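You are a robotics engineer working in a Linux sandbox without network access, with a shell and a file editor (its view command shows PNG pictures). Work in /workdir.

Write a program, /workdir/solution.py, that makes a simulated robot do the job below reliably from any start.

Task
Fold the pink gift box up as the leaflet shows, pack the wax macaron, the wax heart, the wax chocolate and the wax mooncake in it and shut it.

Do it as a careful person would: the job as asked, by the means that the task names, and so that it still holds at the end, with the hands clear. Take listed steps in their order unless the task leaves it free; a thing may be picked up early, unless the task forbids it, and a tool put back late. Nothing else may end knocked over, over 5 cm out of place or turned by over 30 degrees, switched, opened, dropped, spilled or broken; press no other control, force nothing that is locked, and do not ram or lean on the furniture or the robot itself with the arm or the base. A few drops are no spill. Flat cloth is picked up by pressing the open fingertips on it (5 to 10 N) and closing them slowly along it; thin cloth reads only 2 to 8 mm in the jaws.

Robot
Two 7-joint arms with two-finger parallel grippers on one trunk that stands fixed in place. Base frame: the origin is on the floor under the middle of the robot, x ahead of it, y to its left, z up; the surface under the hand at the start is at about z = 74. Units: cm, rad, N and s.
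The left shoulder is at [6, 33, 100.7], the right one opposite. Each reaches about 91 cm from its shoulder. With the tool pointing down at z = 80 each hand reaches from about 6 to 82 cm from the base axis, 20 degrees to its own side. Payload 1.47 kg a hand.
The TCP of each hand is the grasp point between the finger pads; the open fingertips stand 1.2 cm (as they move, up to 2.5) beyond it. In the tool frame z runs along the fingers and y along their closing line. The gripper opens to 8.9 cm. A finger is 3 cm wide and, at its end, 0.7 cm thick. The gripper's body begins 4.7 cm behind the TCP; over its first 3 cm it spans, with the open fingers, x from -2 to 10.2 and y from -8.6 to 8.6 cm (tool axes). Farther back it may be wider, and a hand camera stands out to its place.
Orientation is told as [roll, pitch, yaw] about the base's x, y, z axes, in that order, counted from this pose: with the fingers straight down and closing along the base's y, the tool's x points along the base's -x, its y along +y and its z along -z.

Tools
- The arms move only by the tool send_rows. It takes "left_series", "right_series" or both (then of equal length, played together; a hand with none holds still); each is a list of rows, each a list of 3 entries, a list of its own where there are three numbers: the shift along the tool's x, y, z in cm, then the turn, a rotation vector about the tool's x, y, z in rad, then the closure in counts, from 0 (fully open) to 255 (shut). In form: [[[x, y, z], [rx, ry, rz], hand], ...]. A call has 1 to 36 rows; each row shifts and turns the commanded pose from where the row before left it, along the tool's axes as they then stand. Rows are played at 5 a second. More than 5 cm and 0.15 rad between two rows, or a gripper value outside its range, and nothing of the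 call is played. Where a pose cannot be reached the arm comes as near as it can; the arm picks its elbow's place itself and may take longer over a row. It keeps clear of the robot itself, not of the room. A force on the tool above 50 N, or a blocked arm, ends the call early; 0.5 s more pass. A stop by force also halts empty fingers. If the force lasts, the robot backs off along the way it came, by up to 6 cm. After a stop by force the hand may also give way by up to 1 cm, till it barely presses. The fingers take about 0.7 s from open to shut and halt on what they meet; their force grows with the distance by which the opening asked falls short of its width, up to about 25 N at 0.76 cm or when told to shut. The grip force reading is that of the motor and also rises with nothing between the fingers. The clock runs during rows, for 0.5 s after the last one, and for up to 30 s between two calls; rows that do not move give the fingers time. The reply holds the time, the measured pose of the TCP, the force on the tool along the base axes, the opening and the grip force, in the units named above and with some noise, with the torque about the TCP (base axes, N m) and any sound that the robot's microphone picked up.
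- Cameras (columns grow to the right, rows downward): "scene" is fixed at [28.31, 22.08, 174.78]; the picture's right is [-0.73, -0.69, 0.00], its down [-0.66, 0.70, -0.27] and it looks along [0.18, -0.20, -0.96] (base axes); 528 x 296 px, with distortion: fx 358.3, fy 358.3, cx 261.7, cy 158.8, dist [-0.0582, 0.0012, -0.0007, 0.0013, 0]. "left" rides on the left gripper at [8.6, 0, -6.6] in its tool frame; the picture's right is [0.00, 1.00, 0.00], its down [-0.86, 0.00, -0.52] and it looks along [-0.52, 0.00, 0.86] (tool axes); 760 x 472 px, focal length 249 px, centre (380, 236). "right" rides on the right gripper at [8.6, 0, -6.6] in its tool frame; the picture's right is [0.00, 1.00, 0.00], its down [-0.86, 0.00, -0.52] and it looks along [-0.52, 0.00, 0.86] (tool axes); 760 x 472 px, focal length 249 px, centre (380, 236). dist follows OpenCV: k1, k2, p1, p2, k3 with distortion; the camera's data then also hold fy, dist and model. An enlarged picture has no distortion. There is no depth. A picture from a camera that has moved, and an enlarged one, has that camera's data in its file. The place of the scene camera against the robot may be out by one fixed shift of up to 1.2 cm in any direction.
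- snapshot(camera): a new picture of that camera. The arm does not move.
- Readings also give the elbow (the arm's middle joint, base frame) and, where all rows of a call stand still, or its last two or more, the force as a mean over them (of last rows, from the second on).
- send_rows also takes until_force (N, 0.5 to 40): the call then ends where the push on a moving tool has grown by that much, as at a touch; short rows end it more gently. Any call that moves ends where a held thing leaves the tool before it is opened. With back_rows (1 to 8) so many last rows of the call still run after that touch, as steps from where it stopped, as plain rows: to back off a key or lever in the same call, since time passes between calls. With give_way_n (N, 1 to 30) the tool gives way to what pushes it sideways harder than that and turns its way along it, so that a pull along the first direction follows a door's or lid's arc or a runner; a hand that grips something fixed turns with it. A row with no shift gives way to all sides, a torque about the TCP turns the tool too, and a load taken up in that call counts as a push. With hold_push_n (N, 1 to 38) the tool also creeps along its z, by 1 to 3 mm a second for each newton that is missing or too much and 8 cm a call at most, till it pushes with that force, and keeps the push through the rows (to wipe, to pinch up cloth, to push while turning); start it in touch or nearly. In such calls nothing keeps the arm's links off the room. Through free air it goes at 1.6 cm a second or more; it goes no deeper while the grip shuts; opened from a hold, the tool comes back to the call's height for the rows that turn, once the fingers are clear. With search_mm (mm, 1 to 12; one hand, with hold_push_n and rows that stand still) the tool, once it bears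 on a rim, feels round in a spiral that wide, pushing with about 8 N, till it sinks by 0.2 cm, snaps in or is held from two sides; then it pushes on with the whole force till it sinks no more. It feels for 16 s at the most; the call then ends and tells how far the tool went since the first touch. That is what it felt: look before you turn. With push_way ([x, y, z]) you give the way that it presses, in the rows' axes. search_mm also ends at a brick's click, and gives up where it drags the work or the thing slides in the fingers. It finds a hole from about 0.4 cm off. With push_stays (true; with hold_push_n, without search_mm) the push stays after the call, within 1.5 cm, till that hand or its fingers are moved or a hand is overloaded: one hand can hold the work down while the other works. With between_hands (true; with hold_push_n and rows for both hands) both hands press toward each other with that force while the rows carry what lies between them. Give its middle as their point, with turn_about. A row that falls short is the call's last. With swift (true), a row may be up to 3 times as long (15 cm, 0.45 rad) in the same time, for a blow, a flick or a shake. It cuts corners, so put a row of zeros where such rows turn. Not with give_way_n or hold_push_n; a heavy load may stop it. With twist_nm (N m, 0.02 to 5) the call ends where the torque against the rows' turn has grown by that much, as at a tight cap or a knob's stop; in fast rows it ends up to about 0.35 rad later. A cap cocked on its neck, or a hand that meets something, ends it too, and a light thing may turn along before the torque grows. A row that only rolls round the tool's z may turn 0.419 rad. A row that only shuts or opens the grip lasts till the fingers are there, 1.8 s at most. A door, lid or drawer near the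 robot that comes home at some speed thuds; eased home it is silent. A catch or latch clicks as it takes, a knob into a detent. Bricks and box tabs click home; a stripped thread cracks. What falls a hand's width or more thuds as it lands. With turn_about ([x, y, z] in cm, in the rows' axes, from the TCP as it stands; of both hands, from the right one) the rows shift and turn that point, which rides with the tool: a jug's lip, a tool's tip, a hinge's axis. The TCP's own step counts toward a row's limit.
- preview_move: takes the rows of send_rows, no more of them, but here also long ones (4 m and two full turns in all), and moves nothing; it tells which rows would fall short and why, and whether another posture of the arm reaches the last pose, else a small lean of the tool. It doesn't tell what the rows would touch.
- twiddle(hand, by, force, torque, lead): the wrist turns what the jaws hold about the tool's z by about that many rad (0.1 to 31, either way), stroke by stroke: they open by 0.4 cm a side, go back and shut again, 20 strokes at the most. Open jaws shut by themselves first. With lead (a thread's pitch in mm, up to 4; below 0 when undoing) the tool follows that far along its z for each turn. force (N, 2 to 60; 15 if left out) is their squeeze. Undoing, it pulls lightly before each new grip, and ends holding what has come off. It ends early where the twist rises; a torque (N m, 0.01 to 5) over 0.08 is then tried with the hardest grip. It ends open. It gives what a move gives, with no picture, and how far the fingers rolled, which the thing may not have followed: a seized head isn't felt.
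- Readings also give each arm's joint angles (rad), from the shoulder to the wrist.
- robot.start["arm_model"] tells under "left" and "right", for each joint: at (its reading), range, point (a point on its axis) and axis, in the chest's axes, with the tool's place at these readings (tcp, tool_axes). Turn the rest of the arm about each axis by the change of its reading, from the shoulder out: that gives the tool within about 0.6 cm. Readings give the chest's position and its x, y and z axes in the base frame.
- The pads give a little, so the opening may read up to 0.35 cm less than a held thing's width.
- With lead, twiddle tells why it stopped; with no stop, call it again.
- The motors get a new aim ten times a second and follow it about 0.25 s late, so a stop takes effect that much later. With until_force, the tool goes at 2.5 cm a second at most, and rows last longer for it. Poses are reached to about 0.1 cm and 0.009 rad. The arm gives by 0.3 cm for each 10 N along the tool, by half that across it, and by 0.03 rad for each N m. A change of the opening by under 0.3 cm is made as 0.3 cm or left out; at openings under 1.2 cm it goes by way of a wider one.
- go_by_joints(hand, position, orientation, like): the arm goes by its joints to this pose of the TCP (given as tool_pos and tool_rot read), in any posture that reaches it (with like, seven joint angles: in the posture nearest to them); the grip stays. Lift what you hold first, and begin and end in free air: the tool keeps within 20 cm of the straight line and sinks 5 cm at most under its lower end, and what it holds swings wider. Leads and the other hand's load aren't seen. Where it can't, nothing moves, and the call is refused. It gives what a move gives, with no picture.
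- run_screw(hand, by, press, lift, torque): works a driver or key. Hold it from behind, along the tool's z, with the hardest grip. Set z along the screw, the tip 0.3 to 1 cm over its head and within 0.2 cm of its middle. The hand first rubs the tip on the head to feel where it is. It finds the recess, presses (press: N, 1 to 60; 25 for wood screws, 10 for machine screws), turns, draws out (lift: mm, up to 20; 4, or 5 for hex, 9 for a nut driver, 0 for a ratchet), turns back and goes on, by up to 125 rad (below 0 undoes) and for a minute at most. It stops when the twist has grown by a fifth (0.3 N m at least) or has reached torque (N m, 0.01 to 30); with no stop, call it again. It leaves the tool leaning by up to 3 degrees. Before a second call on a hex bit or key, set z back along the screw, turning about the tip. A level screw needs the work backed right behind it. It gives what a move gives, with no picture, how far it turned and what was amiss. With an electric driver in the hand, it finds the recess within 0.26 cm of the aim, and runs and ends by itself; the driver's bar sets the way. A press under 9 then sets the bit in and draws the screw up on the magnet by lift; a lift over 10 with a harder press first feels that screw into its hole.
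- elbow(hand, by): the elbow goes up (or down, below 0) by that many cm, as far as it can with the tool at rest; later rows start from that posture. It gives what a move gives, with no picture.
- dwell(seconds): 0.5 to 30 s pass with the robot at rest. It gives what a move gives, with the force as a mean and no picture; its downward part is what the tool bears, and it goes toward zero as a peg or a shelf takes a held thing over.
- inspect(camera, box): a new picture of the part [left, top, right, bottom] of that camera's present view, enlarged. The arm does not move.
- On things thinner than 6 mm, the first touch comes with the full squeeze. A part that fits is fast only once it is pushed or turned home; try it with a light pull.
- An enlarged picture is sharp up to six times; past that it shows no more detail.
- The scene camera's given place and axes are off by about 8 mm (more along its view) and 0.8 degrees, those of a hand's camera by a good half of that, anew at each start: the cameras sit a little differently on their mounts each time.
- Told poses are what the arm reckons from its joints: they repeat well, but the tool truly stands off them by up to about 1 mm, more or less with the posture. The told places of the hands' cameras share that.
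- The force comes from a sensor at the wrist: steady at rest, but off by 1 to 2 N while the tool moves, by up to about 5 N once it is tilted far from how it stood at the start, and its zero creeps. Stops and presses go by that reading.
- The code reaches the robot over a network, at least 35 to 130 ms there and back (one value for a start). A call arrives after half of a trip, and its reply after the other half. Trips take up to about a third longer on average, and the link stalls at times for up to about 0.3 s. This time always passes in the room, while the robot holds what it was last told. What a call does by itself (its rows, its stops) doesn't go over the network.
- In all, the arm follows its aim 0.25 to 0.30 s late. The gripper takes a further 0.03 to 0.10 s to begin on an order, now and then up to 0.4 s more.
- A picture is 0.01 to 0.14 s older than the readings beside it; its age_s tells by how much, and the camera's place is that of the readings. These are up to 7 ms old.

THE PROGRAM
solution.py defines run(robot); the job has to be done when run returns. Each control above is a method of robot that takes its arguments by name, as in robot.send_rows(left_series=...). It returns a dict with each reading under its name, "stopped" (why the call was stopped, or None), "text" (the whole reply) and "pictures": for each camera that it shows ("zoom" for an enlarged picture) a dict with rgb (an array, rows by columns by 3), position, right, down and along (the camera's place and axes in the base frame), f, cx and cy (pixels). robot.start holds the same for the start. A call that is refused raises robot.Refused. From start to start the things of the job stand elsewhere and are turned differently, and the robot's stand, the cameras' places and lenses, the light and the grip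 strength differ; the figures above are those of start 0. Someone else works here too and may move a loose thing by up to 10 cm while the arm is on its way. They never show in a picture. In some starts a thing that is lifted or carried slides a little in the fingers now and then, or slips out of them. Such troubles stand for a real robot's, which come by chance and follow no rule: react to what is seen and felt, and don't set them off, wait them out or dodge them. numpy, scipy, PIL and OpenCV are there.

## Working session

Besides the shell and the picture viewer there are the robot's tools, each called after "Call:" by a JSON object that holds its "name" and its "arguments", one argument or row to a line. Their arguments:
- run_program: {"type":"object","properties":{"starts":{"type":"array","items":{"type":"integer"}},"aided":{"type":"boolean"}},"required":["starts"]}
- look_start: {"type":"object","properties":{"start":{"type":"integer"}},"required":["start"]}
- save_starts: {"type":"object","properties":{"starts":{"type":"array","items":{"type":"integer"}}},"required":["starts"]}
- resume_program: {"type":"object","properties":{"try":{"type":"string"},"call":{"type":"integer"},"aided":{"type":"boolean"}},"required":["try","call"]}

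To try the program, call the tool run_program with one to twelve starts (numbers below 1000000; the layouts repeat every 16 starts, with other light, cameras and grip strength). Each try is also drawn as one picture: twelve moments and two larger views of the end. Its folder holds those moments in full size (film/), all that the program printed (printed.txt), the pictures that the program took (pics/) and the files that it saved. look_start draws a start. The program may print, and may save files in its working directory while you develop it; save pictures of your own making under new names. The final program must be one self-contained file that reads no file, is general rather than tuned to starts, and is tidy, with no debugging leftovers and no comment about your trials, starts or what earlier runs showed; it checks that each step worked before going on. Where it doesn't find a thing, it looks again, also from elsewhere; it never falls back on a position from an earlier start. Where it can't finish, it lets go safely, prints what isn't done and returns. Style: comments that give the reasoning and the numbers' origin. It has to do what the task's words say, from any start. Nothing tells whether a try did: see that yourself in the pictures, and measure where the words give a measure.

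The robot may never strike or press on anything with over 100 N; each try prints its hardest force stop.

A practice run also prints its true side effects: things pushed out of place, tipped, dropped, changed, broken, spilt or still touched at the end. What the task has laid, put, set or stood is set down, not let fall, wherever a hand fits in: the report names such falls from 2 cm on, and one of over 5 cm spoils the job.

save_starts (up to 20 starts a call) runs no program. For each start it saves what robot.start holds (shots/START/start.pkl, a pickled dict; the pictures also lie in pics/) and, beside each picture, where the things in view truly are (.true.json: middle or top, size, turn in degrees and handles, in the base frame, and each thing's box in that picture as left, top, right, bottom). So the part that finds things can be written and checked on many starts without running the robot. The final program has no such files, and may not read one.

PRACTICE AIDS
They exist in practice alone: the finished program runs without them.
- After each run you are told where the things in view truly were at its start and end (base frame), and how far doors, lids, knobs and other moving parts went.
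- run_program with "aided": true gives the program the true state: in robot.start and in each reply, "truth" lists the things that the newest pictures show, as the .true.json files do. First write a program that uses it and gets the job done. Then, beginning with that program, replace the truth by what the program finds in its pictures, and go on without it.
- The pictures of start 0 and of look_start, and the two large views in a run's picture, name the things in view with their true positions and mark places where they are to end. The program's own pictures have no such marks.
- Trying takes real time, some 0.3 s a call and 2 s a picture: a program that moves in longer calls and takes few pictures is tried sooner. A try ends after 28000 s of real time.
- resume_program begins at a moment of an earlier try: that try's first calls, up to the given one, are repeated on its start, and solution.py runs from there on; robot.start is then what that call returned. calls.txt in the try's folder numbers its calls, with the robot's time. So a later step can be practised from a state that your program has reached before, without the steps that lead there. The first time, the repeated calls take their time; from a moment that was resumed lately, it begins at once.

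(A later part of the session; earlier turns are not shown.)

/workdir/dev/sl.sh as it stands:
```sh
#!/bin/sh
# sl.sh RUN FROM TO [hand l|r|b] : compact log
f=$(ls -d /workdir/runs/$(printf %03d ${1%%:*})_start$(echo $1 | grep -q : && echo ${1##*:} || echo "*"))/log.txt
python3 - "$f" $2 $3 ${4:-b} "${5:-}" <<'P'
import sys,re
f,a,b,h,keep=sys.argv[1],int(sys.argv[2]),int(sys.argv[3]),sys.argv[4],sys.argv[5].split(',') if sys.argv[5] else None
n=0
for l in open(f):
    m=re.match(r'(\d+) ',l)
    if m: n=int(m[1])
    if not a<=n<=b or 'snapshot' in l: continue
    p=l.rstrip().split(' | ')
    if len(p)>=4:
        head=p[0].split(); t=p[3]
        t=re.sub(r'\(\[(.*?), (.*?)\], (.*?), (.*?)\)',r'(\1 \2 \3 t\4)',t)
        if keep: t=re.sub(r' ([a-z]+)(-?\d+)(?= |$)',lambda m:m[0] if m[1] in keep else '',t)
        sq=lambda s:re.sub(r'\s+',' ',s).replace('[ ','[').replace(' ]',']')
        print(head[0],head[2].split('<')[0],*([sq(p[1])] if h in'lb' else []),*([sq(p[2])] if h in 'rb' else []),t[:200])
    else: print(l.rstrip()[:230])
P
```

```bash
cd /workdir && sh dev/sl.sh 83:14 280 345 l fw,wt,iw,fs,ns,ffe,nfe | grep -v 'bear_down' | cut -c1-160
```

```text
## look 280 stand_by:956 s0.95 [52.88 -2.15  0.06] err [ 0.08 -0.05  0.06] fw48/46 wt14/15 iw0/1
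281 swing:706 l [-0.07 -12. 12.] F[-0.2 0.3 -0.6] w0.00 (52.8 -2.1 180.0 t0) fw46 wt15 nfe90 ffe90
282 swing:706 l [-0.08 -11.97 11.99] F[-0.5 0.3 -0.4] w0.00 (52.8 -2.1 180.0 t0) fw46 wt15 nfe90 fs80 ffe90
look 283 hold_base:1242<roll_front:1394 s0.89 [52.96 -2.22  0.21] err [ 0.16 -0.12  0.21]
284 press:721 l [0.02 -12.07 12.01] F[-0.3 -0.1 -0.6] w0.00 (52.8 -2.1 180.0 t0) fw46 wt15 ns80 nfe90 fs80 ffe90
285 press:723 l [0.01 -12.07 12.01] F[-0.1 0. -0.2] w0.00 (52.8 -2.1 180.0 t0) fw46 ns80 nfe90 fs80 ffe90
290 roll_front:1397 l [-10.49 -2.07 3.03] F[-0.3 -0.1 -0.5] w0.00 (52.9 -2.0 180.0 t0) fw46 wt15 ns80 nfe90 fs80 ffe90
291 roll_front:1398 l [-8.81 -2.13 3.08] F[-6.3 0.2 -1.9] w0.00 (52.8 -2.0 -180.0 t0) fw46 wt15 ns80 nfe90 fs92 ffe90
292 roll_front:1399 l [-10.45 -2.09 10.01] F[-0. -0.1 -0.6] w0.00 (52.8 -2.0 -180.0 t0) fw46 wt15 ns80 nfe90 fs85 ffe90
293 roll_front:1397 l [10.54 -2.07 3.02] F[-0.2 0.1 0.] w0.00 (52.8 -2.0 -180.0 t0) fw46 wt15 ns80 nfe90 fs85 ffe90
294 roll_front:1398 l [8.95 -2.03 3.09] F[7.7 -1.8 3.2] w0.00 (52.9 -2.0 180.0 t0) fw46 wt15 ns92 nfe90 fs85 ffe90
295 roll_front:1399 l [10.51 -2.05 10.04] F[0.1 -0.2 -0.2] w0.00 (52.9 -2.0 180.0 t0) fw46 wt15 ns88 nfe90 fs85 ffe90
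296 roll_front:1401 l [0.09 -14.08 10.99] F[-0.2 0.2 0.] w0.00 (52.9 -2.0 180.0 t0) wt15 ns88 nfe90 fs85 ffe90
look 297 roll_front:1402 s0.81 [53.15 -2.05  0.48] err [ 0.25 -0.05  0.48]
298 roll_front:1407 l [0.07 -13.21 8.14] F[-0.1 -0.3 -0.1] w2.47 (52.9 -2.0 180.0 t0) fw46 wt15 ns88 nfe90 fs85 ffe90
299 roll_front:1408 l [0.03 -8.42 6.62] F[-0.6 -0.9 -1.2] w2.47 (52.9 -2.0 180.0 t0) fw66 wt17 iw2 ns88 nfe90 fs85 ffe90
300 roll_front:1409 l [0.04 -6.12 6.82] F[-0.6 -1.1 -0.1] w4.99 (52.9 -2.0 180.0 t0) fw83 wt20 iw3 ns88 nfe90 fs85 ffe90
301 roll_front:1414 l [0.07 -4.29 7.32] F[0.1 -2.1 -0.4] w4.97 (52.9 -2.0 180.0 t0) fw91 wt25 iw5 ns88 nfe90 fs85 ffe90
302 roll_front:1414 l [0.07 -3.52 6.82] F[0.3 -2.4 1.] w4.99 (52.9 -2.0 180.0 t0) fw91 wt34 iw10 ns88 nfe90 fs85 ffe91
303 roll_front:1414 l [0.07 -2.94 6.12] F[0.4 -2.2 2.4] w4.99 (52.9 -2.0 180.0 t0) fw91 wt46 iw12 ns88 nfe91 fs85 ffe92
304 roll_front:1414 l [0.08 -2.48 5.23] F[-0.2 -1.9 2.4] w4.76 (52.9 -2.0 180.0 t0) fw91 wt61 iw12 ns88 nfe92 fs86 ffe94
305 roll_front:1414 l [0.03 -2.27 4.28] F[1.2 -1.9 2.9] w4.37 (52.9 -2.0 180.0 t0) fw91 wt77 iw12 ns88 nfe91 fs87 ffe96
306 roll_front:1414 l [0.04 -2.34 3.51] F[0. 0.2 2.4] w3.85 (52.9 -2.0 180.0 t0) fw91 wt91 iw11 ns89 nfe90 fs89 ffe95
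307 roll_front:1414 l [0.01 -2.6 2.88] F[0.2 -0.3 4.8] w3.59 (52.9 -2.0 180.0 t0) fw89 wt98 iw16 ns90 nfe90 fs90 ffe93
308 roll_front:1414 l [0.02 -2.83 2.49] F[1. -0.3 5.2] w3.25 (52.9 -2.0 180.0 t0) fw90 wt98 iw25 ns90 nfe90 fs90 ffe93
309 roll_front:1414 l [0.03 -3.15 2.02] F[-0.2 1. 2.1] w2.99 (52.9 -2.0 180.0 t0) fw90 wt97 iw37 ns90 nfe90 fs90 ffe92 stopped in row 1 (left hand): the held th
##   ! 309 roll_front:1414 stopped in row 1 (left hand): the held thing left the tool; the commanded pose is now the measured one
314 roll_front:1414 l [0.03 -3.23 1.96] F[-0.3 0.3 3.7] w2.99 (52.9 -2.0 180.0 t0) fw89 wt97 iw37 ns90 nfe90 fs90 ffe90
315 roll_front:1418 l [0.02 -2.92 1.44] F[-0.3 0.6 2.9] w3.33 (52.9 -2.0 180.0 t0) fw89 wt98 iw40 ns90 nfe90 fs90 ffe90
316 roll_front:1418 l [0.02 -2.9 1.08] F[-0.8 0.9 2.9] w3.35 (52.9 -2.0 180.0 t0) fw89 wt98 iw42 ns90 nfe90 fs90 ffe90
317 roll_front:1418 l [0.07 -3.02 0.33] F[2.2 -2.5 -1.8] w3.80 (52.9 -2.0 180.0 t0) fw84 wt54 iw77 ns88 nfe89 fs85 ffe89
318 roll_front:1418 l [0.04 -3.37 0.31] F[3.4 -1.9 -3.] w3.41 (52.9 -2.0 180.0 t0) fw85 wt25 iw107 ns88 nfe89 fs85 ffe89
319 roll_front:1418 l [0.05 -3.62 0.31] F[2.2 2. -4.2] w3.41 (53.0 -2.0 180.0 t0) fw85 wt24 iw108 ns88 nfe89 fs85 ffe89
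320 roll_front:1418 l [0.06 -3.85 0.32] F[1.2 5.2 -5.] w3.35 (53.0 -2.0 180.0 t0) fw85 wt23 iw109 ns88 nfe89 fs85 ffe89
321 roll_front:1418 l [0.05 -4.2 0.42] F[1. 6.1 -5.1] w3.35 (53.0 -1.9 -180.0 t1) fw85 wt23 iw110 ns88 nfe89 fs86 ffe89
322 roll_front:1418 l [0.04 -4.48 0.41] F[0.5 8.7 -5.3] w3.35 (52.9 -1.7 -180.0 t0) fw85 wt22 iw111 ns88 nfe89 fs86 ffe89
323 roll_front:1418 l [0.14 -4.86 0.44] F[-0.4 10.5 -6.2] w3.33 (52.9 -1.4 180.0 t0) fw85 wt18 iw114 ns88 nfe89 fs86 ffe89
324 roll_front:1422 l [0.07 -4.79 0.36] F[-1.4 10.2 -4.9] w3.25 (52.8 -1.4 -180.0 t0) fw85 wt15 iw118 ns88 nfe89 fs86 ffe89
325 roll_front:1422 l [0.07 -4.85 0.31] F[-1.8 10.9 -3.8] w3.25 (52.8 -1.4 -180.0 t0) fw85 wt14 iw119 ns88 nfe89 fs87 ffe89
326 roll_front:1422 l [0.07 -4.85 0.32] F[-1.9 10.7 -6.3] w3.20 (52.8 -1.4 -180.0 t0) fw85 wt13 iw120 ns88 nfe89 fs87 ffe89
327 roll_front:1424 l [0.01 -6.1 0.94] F[0.1 -0.2 -0.2] w8.89 (52.8 -1.4 -180.0 t0) fw51 wt36 iw70 ns88 nfe89 fs85 ffe88
## Trying again, since the tabs did not reach their slots
328 rise:700 l [-0.04 -6.14 0.94] F[-0.2 -0.4 -0.4] w8.89 (52.6 -2.0 -180.0 t0) fw50 wt36 iw70 ns88 nfe89 fs85 ffe88
329 grip:649 l [-0.04 -6.14 0.94] F[-0.1 -0.2 -0.4] w8.89 (52.6 -2.0 -180.0 t0) fw50 wt36 iw70 ns88 nfe89 fs85 ffe88
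330 let_go:1748 l [-0.02 -6.14 6.93] F[-0.2 0. -0.4] w8.89 (52.6 -2.0 -180.0 t0) fw50 wt36 iw70 ns88 nfe89 fs85 ffe88
331 let_go:1748 l [-0.03 -6.11 6.92] F[-0.4 0. 0.2] w8.89 (52.6 -2.0 -180.0 t0) fw50 wt36 iw70 nfe89 fs85 ffe88
332 rise:700 l [-0.04 -6.1 9.98] F[-0.1 -0.1 -0.2] w8.89 (52.6 -2.0 -180.0 t0) fw50 wt36 iw70 ns88 nfe89 ffe88
333 rise:700 l [-0.07 -6.1 11.96] F[-0.3 -0.1 -0.8] w8.89 (52.6 -2.0 -180.0 t0) fw50 wt36 iw70 ns88 nfe89 ffe88
334 swing:706 l [-0.01 -7.97 13.18] F[-0. -0.2 -0.6] w8.89 (52.6 -2.0 -180.0 t0) fw50 wt36 iw70 ns88 fs85 ffe88
335 swing:710 l [-0.03 -7.96 11.99] F[-0.1 0. -0.4] w0.00 (52.6 -2.0 -180.0 t0) fw50 wt36 iw70 ns88 fs85 ffe88
336 rise:700 l [-0.03 -7.96 11.99] F[0.1 0.1 -0.3] w0.00 (52.6 -2.0 -180.0 t0) fw50 wt36 iw70 ns88 nfe89 ffe88
337 rise:700 l [-0.03 -7.96 11.99] F[0.2 -0. -0.5] w0.00 (52.6 -2.0 -180.0 t0) fw50 wt36 iw70 ns88 nfe89 ffe88
338 swing:706 l [-0.03 -7.96 11.99] F[-0.3 0.3 -0.4] w0.00 (52.6 -2.0 -180.0 t0) fw50 wt36 iw70 nfe89 fs85 ffe88
## look 340 stand_by:956 s0.93 [52.67 -2.01  0.46] err [ 0.07 -0.01  0.46] fw50/50 wt36/36 iw69/70
341 swing:706 l [-0.03 -11.96 11.94] F[0.2 0.1 0.] w0.00 (52.6 -2.0 -180.0 t0) fw50 wt36 iw70 nfe89 ffe88
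342 swing:706 l [-0.04 -11.94 11.94] F[0.1 0.2 0.1] w0.00 (52.6 -2.0 -180.0 t0) fw50 wt36 iw70 nfe89 fs85 ffe88
look 343 hold_base:1242<roll_front:1394 s0.90 [52.71 -2.08  0.67] err [ 0.11 -0.08  0.67]
344 press:721 l [-0.04 -12.02 11.94] F[0. 0.2 0.] w0.00 (52.6 -2.0 -180.0 t0) fw50 wt36 iw70 ns88 nfe89 fs85 ffe88
345 press:723 l [-0.05 -12.03 11.94] F[0. 0.3 0.1] w0.00 (52.6 -2.0 -180.0 t0) fw50 wt36 iw70 ns88 nfe89 fs85 ffe88
```

```bash
cd /workdir && sh dev/sl.sh 83:14 355 410 l fw,wt,iw | grep -v 'bear_down\|swing\|rise' | cut -c1-130
```

```text
355 roll_front:1397 l [10.6 -2.05 3.04] F[-0.2 -0.2 -0.4] w0.00 (52.5 -1.9 -179.0 t0) fw50 iw70
356 roll_front:1398 l [8.96 -2.01 3.06] F[7.5 -1.7 3.1] w0.00 (52.6 -1.9 -180.0 t0) fw50 wt36 iw70
357 roll_front:1399 l [10.59 -2.01 10.11] F[-0.2 0.3 -0.1] w0.00 (52.7 -1.9 -180.0 t0) fw50 iw70
358 roll_front:1401 l [0.04 -14.02 11.06] F[0.1 -0.5 -0.2] w0.00 (52.7 -1.9 -180.0 t0) fw50 wt36 iw70
look 359 roll_front:1402 s0.80 [52.92 -1.96  0.92] err [ 0.22 -0.06  0.92]
360 roll_front:1407 l [0.05 -13.22 8.16] F[0.3 -0.2 -1.] w2.47 (52.7 -1.9 -180.0 t0) fw50 wt36 iw70
361 roll_front:1408 l [0.09 -8.28 6.63] F[-0.2 -0.1 -0.8] w2.47 (52.7 -1.9 -180.0 t0) fw50 wt36 iw70
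362 roll_front:1409 l [0.07 -6.06 6.9] F[-0.1 -0.1 -1.] w4.99 (52.7 -1.9 -180.0 t0) fw50 wt36 iw69
363 roll_front:1414 l [0.06 -4.29 7.41] F[-0.8 -1.3 -0.5] w4.99 (52.7 -1.9 -180.0 t0) fw65 wt36 iw69
364 roll_front:1414 l [0.1 -3.47 6.85] F[-0.1 -1.8 0.1] w4.99 (52.7 -1.9 -180.0 t0) fw75 wt36 iw69
365 roll_front:1414 l [0.06 -2.94 6.14] F[0.1 -3.7 1.4] w5.04 (52.7 -1.9 -180.0 t0) fw83 wt36 iw69
366 roll_front:1414 l [0.07 -2.54 5.14] F[-0.6 -3.4 -0.2] w4.81 (52.7 -1.9 -180.0 t0) fw82 wt36 iw69
367 roll_front:1414 l [0.1 -2.36 4.16] F[-0.5 -3.2 -1.5] w4.45 (52.7 -1.9 -180.0 t0) fw83 wt36 iw69
368 roll_front:1414 l [0.08 -2.51 3.36] F[-0.7 -3.9 -0.6] w4.08 (52.7 -1.9 -180.0 t0) fw82 wt39 iw75
369 roll_front:1414 l [0.09 -2.76 2.64] F[0.4 -3.5 -0.2] w3.93 (52.6 -1.9 -179.0 t0) fw81 wt25 iw87
370 roll_front:1414 l [0.11 -3.01 2.23] F[-0.3 -2.9 -0.6] w3.72 (52.6 -1.9 -179.0 t0) fw84 wt13 iw104
371 roll_front:1414 l [0.12 -3.27 2.16] F[4.3 -4.5 5.7] w3.64 (52.6 -1.9 -179.0 t0) fw84 wt7 iw110
372 roll_front:1418 l [0.11 -2.88 1.7] F[1.6 -2.4 3.6] w3.56 (52.6 -1.9 -179.0 t0) fw88 wt16 iw106
373 roll_front:1418 l [0.09 -2.95 1.07] F[-1.4 -1.7 0.1] w3.41 (52.6 -1.9 -179.0 t0) fw87 wt35 iw97
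374 roll_front:1418 l [0.15 -2.92 0.46] F[0.1 -1.1 0.9] w3.28 (52.6 -2.0 -179.0 t0) fw88 wt44 iw93 stopped in row 1 (left hand): t
##   ! 374 roll_front:1418 stopped in row 1 (left hand): the held thing left the tool; the commanded pose is now the measured one
380 roll_front:1418 l [0.09 -2.88 0.47] F[2. -2. 0.2] w3.33 (52.7 -2.0 -179.0 t0) fw89 wt44 iw91
381 roll_front:1418 l [0.07 -3.42 0.44] F[1.3 -3. -0.4] w2.73 (52.7 -2.0 -179.0 t0) fw89 wt39 iw108
382 roll_front:1418 l [-0.02 -3.75 0.55] F[2.1 -1.1 0.3] w2.44 (52.7 -2.0 -179.0 t0) fw89 wt51 iw102
383 roll_front:1418 l [-0.05 -4.36 0.5] F[-0. -2.3 -0.1] w1.69 (52.7 -2.0 -179.0 t0) fw89 wt54 iw113
384 roll_front:1418 l [-0.05 -4.74 0.5] F[0.3 -0.2 -0.2] w1.43 (52.7 -2.0 -179.0 t0) fw90 wt57 iw114
385 roll_front:1418 l [-0.05 -5.19 0.49] F[0.4 -1.8 -0.2] w0.91 (52.7 -2.0 -179.0 t0) fw91 wt60 iw119
386 roll_front:1418 l [-0.05 -5.43 0.51] F[-2. 2.7 0.] w0.91 (52.7 -2.0 -179.0 t0) fw91 wt60 iw119
387 roll_front:1422 l [-0.01 -5.51 0.54] F[1.4 1.5 0.9] w1.33 (52.7 -2.0 -179.0 t0) fw90 wt61 iw113
388 roll_front:1422 l [-0.02 -5.48 0.56] F[-0.9 2. -0.1] w1.61 (52.7 -2.0 -179.0 t0) fw89 wt61 iw110
389 roll_front:1422 l [-0.01 -5.55 0.51] F[0.3 1.3 0.4] w2.44 (52.7 -2.0 -179.0 t0) fw89 wt60 iw104
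390 roll_front:1426 l [0.01 -5.56 5.94] F[0.2 -0.4 -0.6] w2.39 (52.7 -2.0 -179.0 t0) fw51 wt38 iw70
391 press:721 l [-0.02 -5.62 5.88] F[-0.1 0.1 0.1] w0.00 (52.7 -2.0 -179.0 t0) fw51 wt38 iw70
392 press:723 l [-0.02 -5.54 4.44] F[-0.1 0.4 0.3] w0.00 (52.7 -2.0 -179.0 t0) fw50 wt43 iw79
400 press_ridge:1439 l [0.6 -5.86 4.16] F[-1.4 0.6 2.6] w0.00 (52.5 -1.8 -178.0 t0) fw52 wt44 iw82
## look 408 stand_by:956 s0.93 [52.51 -1.75  2.37] err [ 0.11 -0.05  0.37] fw49/51 wt43/38 iw67/70
```

```bash
cd /workdir && sh dev/sl.sh 83:14 391 408 l fw,wt,iw | cut -c1-130; echo; sh dev/sl.sh 83:11 140 158 b fs,ns,fbe,ffe,nbe,nfe | cut -c1-210
```

```text
391 press:721 l [-0.02 -5.62 5.88] F[-0.1 0.1 0.1] w0.00 (52.7 -2.0 -179.0 t0) fw51 wt38 iw70
392 press:723 l [-0.02 -5.54 4.44] F[-0.1 0.4 0.3] w0.00 (52.7 -2.0 -179.0 t0) fw50 wt43 iw79
393 bear_down:732 l [-0.11 -5.43 4.16] F[1.4 0.7 3.4] w0.00 (52.7 -2.0 -179.0 t0) fw50 wt44 iw82
394 bear_down:732 l [-0.11 -5.42 4.14] F[4.1 -2.5 11.2] w0.00 (52.7 -2.0 -179.0 t0) fw50 wt44 iw82
395 bear_down:732 l [-0.12 -5.42 4.12] F[4.6 -1.9 18.3] w0.00 (52.7 -2.0 -179.0 t0) fw51 wt44 iw82
396 bear_down:732 l [-0.12 -5.38 4.11] F[5.1 -2.7 25.6] w0.00 (52.7 -2.0 -179.0 t0) fw51 wt44 iw82
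397 bear_down:732 l [-0.14 -5.35 4.11] F[0.8 0.2 24.2] w0.00 (52.7 -2.0 -179.0 t0) fw51 wt44 iw82
398 bear_down:732 l [-0.11 -5.35 4.1] F[2.8 -0.9 29.2] w0.00 (52.7 -2.0 -179.0 t0) fw52 wt44 iw82
399 bear_down:732 l [-0.12 -5.33 4.1] F[0.9 -0. 28.6] w0.00 (52.7 -2.0 -179.0 t0) fw52 wt44 iw82
400 press_ridge:1439 l [0.6 -5.86 4.16] F[-1.4 0.6 2.6] w0.00 (52.5 -1.8 -178.0 t0) fw52 wt44 iw82
401 rise:700 l [0.64 -5.83 4.16] F[-0.7 0. 2.9] w0.00 (52.5 -1.7 -178.0 t0) fw52 wt44 iw82
402 rise:700 l [0.64 -5.83 4.16] F[-0.8 0.3 2.9] w0.00 (52.5 -1.7 -178.0 t0) fw52 wt44 iw82
403 swing:706 l [0.64 -5.83 4.16] F[-0.6 0.2 3.2] w0.00 (52.5 -1.7 -178.0 t0) fw52 wt44 iw82
404 rise:700 l [0.72 -5.83 10.02] F[-0.2 0.2 -0.7] w0.00 (52.4 -1.7 -178.0 t0) fw51 wt38 iw70
405 rise:700 l [0.82 -5.84 12.04] F[-0.1 0. -0.3] w0.00 (52.4 -1.7 -178.0 t0) fw51 wt38 iw70
406 swing:706 l [0. -8.04 11.92] F[0.3 -0.3 -0.5] w0.00 (52.4 -1.7 -178.0 t0) fw51 wt38 iw70
## look 408 stand_by:956 s0.93 [52.51 -1.75  2.37] err [ 0.11 -0.05  0.37] fw49/51 wt43/38 iw67/70

140 swing:706 l [0.23 -0.98 1.04] F[-2.6 -1. 23.5] w0.00 r [-0.05 12.06 12.06] F[0.5 -0.4 -0.3] w0.00 (48.6 1.9 179.0 t0) ns88 nbe-28 nfe-28 fs76 fbe-7 ffe-7
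141 rise:700 l [1.16 -1.05 9.91] F[0.1 0.2 0.1] w0.00 r [-0.06 12.01 12.04] F[0.7 -0.4 -0.3] w0.00 (48.3 1.9 180.0 t0) ns88 nbe-28 nfe-28 fs76 fbe-7 ffe-7
142 rise:700 l [1.1 -1.12 11.98] F[-0.4 -0.1 0.1] w0.00 r [-0.06 12.02 12.04] F[0.6 -0.4 -0.7] w0.00 (48.3 1.9 180.0 t0) ns88 nbe-28 nfe-28 fs76 fbe-7 ffe-7
143 swing:706 l [-0.01 -7.95 12.01] F[-0.6 0.2 0.2] w0.00 r [-0.06 12.02 12.04] F[0.4 -0.2 -0.2] w0.00 (48.3 1.9 180.0 t0) nbe-28 nfe-28 fs76 fbe-7 ffe-7
## look 145 stand_by:956 s0.85 [48.38  1.89  0.16] err [ 0.08 -0.01  0.16] fs84/76 ns-3/88
146 swing:706 l [0.01 -5.06 12.08] F[-0.2 0.3 0.1] w0.00 r [-0.25 11.95 12.04] F[0.4 -0.3 -0.7] w0.00 (48.3 1.9 180.0 t0) ns88 nfe-28 fs76 fbe-7 ffe-7
look 147 hold_base:1242<fold_sides:1308 s0.72 [48.38  1.99 -0.13] err [ 0.08  0.09 -0.13]
148 press:721 l [-0.05 -0.97 2.75] F[-0.3 -0.1 0.1] w0.00 r [-0.31 12.05 12.05] F[0.4 -0.2 -0.7] w0.00 (48.3 1.9 180.0 t0) ns88 nbe-28 nfe-28 fs76 fbe-7 ffe-7
149 press:723 l [-0.09 -0.98 1.11] F[-0.3 -0.3 0.5] w0.00 r [-0.31 12.04 12.04] F[0.6 -0.4 -0.9] w0.00 (48.3 1.9 180.0 t0) ns88 nbe-28 nfe-28 fs76 fbe-7 ffe-7
150 bear_down:732 l [-0.19 -0.92 1.07] F[1.5 -0.7 9.1] w0.00 r [-0.3 12.04 12.05] F[0.4 -0.3 -0.7] w0.00 (48.4 1.8 180.0 t0) ns88 nbe-28 nfe-28 fs76 fbe-7 ffe-7
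151 bear_down:732 l [-0.19 -0.92 1.06] F[3.9 -1.5 16.9] w0.00 r [-0.28 12.05 12.06] F[0.5 -0.4 -0.8] w0.00 (48.5 1.8 180.0 t0) ns88 nbe-28 nfe-28 fs76 fbe-7 ffe-7
152 bear_down:732 l [-0.19 -0.92 1.06] F[1.9 0.1 19.3] w0.00 r [-0.28 12.05 12.06] F[0.6 -0.3 -0.8] w0.00 (48.5 1.8 180.0 t0) ns88 nbe-28 nfe-28 fs76 fbe-7 ffe-7
153 fold_sides:1313 l [-0.19 -0.92 1.06] F[1.4 0.4 18.7] w0.00 r [12.04 2.97 10.] F[0.6 0.3 -0.1] w0.00 (48.5 1.8 180.0 t0) ns88 nbe-28 nfe-28 fs76 fbe-7 ffe-7
look 154 fold_sides:1314 s0.48 [48.68  1.94  0.22] err [0.18 0.14 0.22]
155 drag_up:1255 l [0.1 -0.97 1.06] F[2.1 0.3 19.5] w0.00 r [12.05 0.58 2.97] F[-1. -3.2 5.8] w4.64 (48.5 1.8 180.0 t0) ns78 nbe-28 nfe-28 fs76 fbe-7 ffe-7
156 drag_up:1257 l [0.58 -0.93 1.11] F[0.2 -0.9 1.7] w0.00 r [11.63 0.76 0.41] F[0.8 2.7 -5.8] w4.64 (48.0 1.8 180.0 t0) ns62 nbe-10 nfe-10 fs76 fbe-7 ffe-7 stopped in row 6 (left hand): the force on the tool p
##   ! 156 drag_up:1257<<genexpr>:1291 stopped in row 6 (left hand): the force on the tool passed its limit at 50 N (the readings are from after the stop); the commanded pose is now the measured one
## Trying again, since stopped in row 6 (left hand): the force on the tool passed its limit at 50 N (the readings are from after the stop); the commanded pose is now the measured one
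157 rise:700 l [0.13 -0.92 3.5] F[-0.1 -0.1 -0.1] w0.00 r [11.18 0.76 0.31] F[1.3 2.7 -6.2] w4.40 (48.0 1.7 180.0 t0) ns73 nbe-18 nfe-17 fs76 fbe-7 ffe-7
158 grip:649 l [0.1 -0.86 3.52] F[-0.3 -0. -0.1] w0.00 r [11.97 0.74 0.53] F[1.4 2.8 -6.2] w5.88 (48.0 1.7 180.0 t0) ns73 nbe-18 nfe-17 fs76 fbe-7 ffe-7
```

```bash
cd /workdir && grep '^##' runs/083_start13/log.txt | head -8 | cut -c1-200;  sh dev/sl.sh 83:13 100 152 r fs,ns | cut -c1-130
```

```text
## survey edge 33.5 [ 47.98   1.22 193.96] mac[37.8 25.3][ 0.1 -0. ] hea[53.3 26.1][-0.2  0.3] cho[ 50.8 -27.2][ 0.1 -0.1] moo[ 64.6 -29.7][0.1 0.1]
## places [(48.5, 1.5), (48.5, 1.5), (48.5, 1.5)]
## look 109 stand_by:956 s0.84 [48.79  1.47  0.58] err [ 0.09 -0.03  0.58] fs89/83 ns-4/90
## Trying again, since the edge does not come up
## look 164 stand_by:956 s0.90 [48.55  1.01  0.8 ] err [ 0.05  0.01 -0.2 ] fs83/83 ns77/77
## look 179 stand_by:956 s0.89 [48.49  1.05  0.94] err [ 0.09  0.05 -0.06] fs83/83 ns76/77
## look 223 stand_by:956 s0.95 [48.4   0.93  0.95] err [ 0.1   0.03 -0.05] fs78/78 ns84/85 fbe89/88 ffe91/90 nbe89/89 nfe91/90
## look 268 stand_by:956 s0.95 [48.27  0.71  1.04] err [0.07 0.01 0.04] fw48/46 wt14/16 iw0/1
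100 wait:785 r [5.51 0.89 1.76] F[6.9 0.9 6.7] w0.00 (49.0 1.4 -180.0 t0) ns151 fs83
101 fold_sides:1330 r [10.52 0.99 7.99] F[0.2 -0.4 -0.4] w0.00 (49.0 1.4 -180.0 t0) ns90 fs83
102 rise:700 r [10.57 0.93 10.03] F[0.2 -0.7 -0.4] w0.00 (49.0 1.4 -180.0 t0) ns90 fs83
103 rise:700 r [10.57 1.03 11.98] F[0.2 -0.3 -0.1] w0.00 (49.0 1.4 -180.0 t0) ns90 fs83
104 swing:706 r [-0.04 11.97 12.07] F[-0.1 -0.4 -0.2] w0.00 (49.0 1.4 -180.0 t0) ns90 fs83
105 rise:700 r [0.03 11.93 12.] F[-0.3 -0.4 -0.4] w0.00 (48.7 1.5 -180.0 t0) ns90 fs83
106 rise:700 r [0.03 11.94 12.] F[0.1 -0.3 -0.4] w0.00 (48.7 1.5 -180.0 t0) ns90 fs83
107 swing:706 r [0.03 11.94 12.] F[0.1 -0.4 -0.7] w0.00 (48.7 1.5 -180.0 t0) fs83
## look 109 stand_by:956 s0.84 [48.79  1.47  0.58] err [ 0.09 -0.03  0.58] fs89/83 ns-4/90
110 swing:706 r [-0.12 11.92 12.] F[-0. -0.4 -0.6] w0.00 (48.7 1.5 -180.0 t0) ns90 fs83
look 111 hold_base:1242<fold_sides:1308 s0.70 [48.74  1.52  0.48] err [0.04 0.02 0.48]
112 press:721 r [-0.19 11.98 12.] F[-0.2 -0.1 -0.6] w0.00 (48.7 1.5 -180.0 t0) ns90 fs83
113 press:723 r [-0.19 11.98 12.] F[-0. -0.4 -0.2] w0.00 (48.8 1.5 -180.0 t0) ns90 fs83
114 bear_down:732 r [-0.17 11.97 12.01] F[0.1 -0.3 -0.3] w0.00 (48.8 1.4 -180.0 t0) ns90 fs83
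115 bear_down:732 r [-0.16 11.98 12.02] F[-0.2 -0.2 -0.4] w0.00 (48.9 1.4 -180.0 t0) ns90 fs83
116 bear_down:732 r [-0.17 11.98 12.01] F[0.1 -0.5 -0.6] w0.00 (48.9 1.4 -180.0 t0) ns90 fs83
117 bear_down:732 r [-0.16 11.98 12.02] F[0.3 -0.3 -0.6] w0.00 (48.9 1.4 -180.0 t0) ns90 fs83
118 bear_down:732 r [-0.17 11.98 12.01] F[-0.1 -0.3 -0.5] w0.00 (48.9 1.4 -180.0 t0) ns90 fs83
119 bear_down:732 r [-0.16 11.98 12.02] F[0. -0.3 -0.3] w0.00 (48.9 1.4 -180.0 t0) ns90 fs83
120 bear_down:732 r [-0.16 11.98 12.02] F[-0.1 -0.3 -0.5] w0.00 (48.9 1.4 -180.0 t0) ns90 fs83
121 fold_sides:1313 r [12.02 3.01 10.] F[-0.2 -0.3 -0.1] w0.00 (48.9 1.4 -180.0 t0) ns90 fs83
look 122 fold_sides:1314 s0.46 [48.97  1.42  0.61] err [0.07 0.02 0.61]
123 drag_up:1255 r [11.76 0.67 3.26] F[-1.3 -0.4 10.4] w4.56 (48.9 1.4 -180.0 t0) ns94 fs83
124 drag_up:1257 r [11.59 0.92 0.31] F[-5.9 0.8 -5.] w4.92 (48.6 1.4 -180.0 t0) ns74 fs83
125 drag_up:1258 r [11.1 0.91 0.12] F[3.1 0.2 -5.2] w4.80 (48.6 1.4 -180.0 t0) ns75 fs83
126 drag_up:1281 r [10.69 0.89 0.11] F[5.1 3.1 -1.] w4.88 (48.6 1.4 -180.0 t0) ns81 fs83
127 drag_up:1281 r [10.37 0.87 0.09] F[5.8 3. 1.] w4.92 (48.6 1.4 -180.0 t0) ns86 fs83
128 drag_up:1281 r [10.14 0.86 0.12] F[7.2 2.3 2.7] w4.92 (48.6 1.4 -180.0 t0) ns90 fs83
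129 drag_up:1281 r [9.89 0.84 0.1] F[5.9 1.2 0.7] w4.92 (48.6 1.4 -180.0 t0) ns93 fs83
130 drag_up:1283 r [12.32 0.93 1.72] F[0.5 1.3 -6.8] w4.68 (48.4 1.3 -179.0 t0) ns72 fs83
131 drag_up:1255 r [12.23 1. 2.56] F[1.9 0.7 -8.] w4.52 (48.4 1.3 -179.0 t0) ns84 fs83
132 drag_up:1257 r [11.68 0.96 0.34] F[-6.9 -0. 3.2] w4.92 (48.3 1.3 -179.0 t0) ns70 fs83
133 drag_up:1258 r [11.11 0.94 0.1] F[1.4 -0. 3.1] w4.84 (48.3 1.3 -179.0 t0) ns75 fs83
134 drag_up:1281 r [10.66 0.96 0.12] F[0.8 1.2 4.6] w4.80 (48.3 1.3 -179.0 t0) ns81 fs83
135 drag_up:1281 r [10.25 0.95 0.25] F[-0.1 -0.8 0.8] w4.80 (48.3 1.3 -179.0 t0) ns88 fs83
136 drag_up:1281 r [9.82 0.96 0.13] F[-0.4 -0.3 1.] w4.80 (48.3 1.3 -179.0 t0) ns93 fs83
137 drag_up:1283 r [12.3 0.98 1.7] F[-1.3 0.7 1.2] w4.68 (48.1 1.3 -179.0 t0) ns72 fs83
138 drag_up:1255 r [12.17 0.95 2.62] F[0. 0.2 -0.1] w4.52 (48.1 1.3 -179.0 t0) ns86 fs83
139 drag_up:1257 r [11.63 0.87 0.33] F[-7.1 0.1 3.3] w4.92 (48.0 1.2 -179.0 t0) ns71 fs83
140 drag_up:1258 r [11.16 0.93 0.1] F[1.4 -0.1 3.2] w4.80 (48.0 1.2 -179.0 t0) ns74 fs83
141 drag_up:1281 r [10.64 0.89 0.17] F[0.4 -1. 1.4] w4.80 (48.0 1.2 -179.0 t0) ns81 fs83
142 drag_up:1281 r [10.26 0.91 0.11] F[-0. -0.3 1.8] w4.80 (48.0 1.2 -179.0 t0) ns86 fs83
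143 drag_up:1281 r [9.9 0.89 0.1] F[0.7 -0.3 3.2] w4.84 (48.0 1.2 -179.0 t0) ns92 fs83
144 drag_up:1283 r [12.33 1. 1.68] F[-0.9 0.2 1.1] w4.64 (47.9 1.2 -179.0 t0) ns71 fs83
145 drag_up:1255 r [12.19 0.97 2.58] F[0. 0.1 -0.6] w4.52 (47.9 1.2 -179.0 t0) ns85 fs83
146 drag_up:1257 r [11.68 0.92 0.33] F[-7.5 0.7 3.9] w4.92 (47.7 1.2 -178.0 t0) ns70 fs83
147 drag_up:1258 r [11.27 0.93 0.12] F[2.1 0.7 4.9] w4.84 (47.7 1.2 -178.0 t0) ns72 fs83
148 drag_up:1281 r [10.73 0.92 0.2] F[0.4 -1.4 2.3] w4.80 (47.7 1.2 -178.0 t0) ns80 fs83
149 drag_up:1281 r [10.28 0.89 0.23] F[-0. -0.9 2.1] w4.80 (47.7 1.2 -178.0 t0) ns87 fs83
150 drag_up:1281 r [9.88 0.89 0.18] F[-0.2 -0.8 1.7] w4.80 (47.7 1.2 -178.0 t0) ns92 fs83
151 drag_up:1283 r [12.35 0.97 1.62] F[-1.1 0.6 1.6] w4.68 (47.5 1.1 -178.0 t0) ns70 fs83
## Trying again, since the edge does not come up
152 rise:700 r [12.11 0.89 1.61] F[-0.5 0.2 1.6] w4.64 (47.5 1.2 -178.0 t0) ns70 fs83
```

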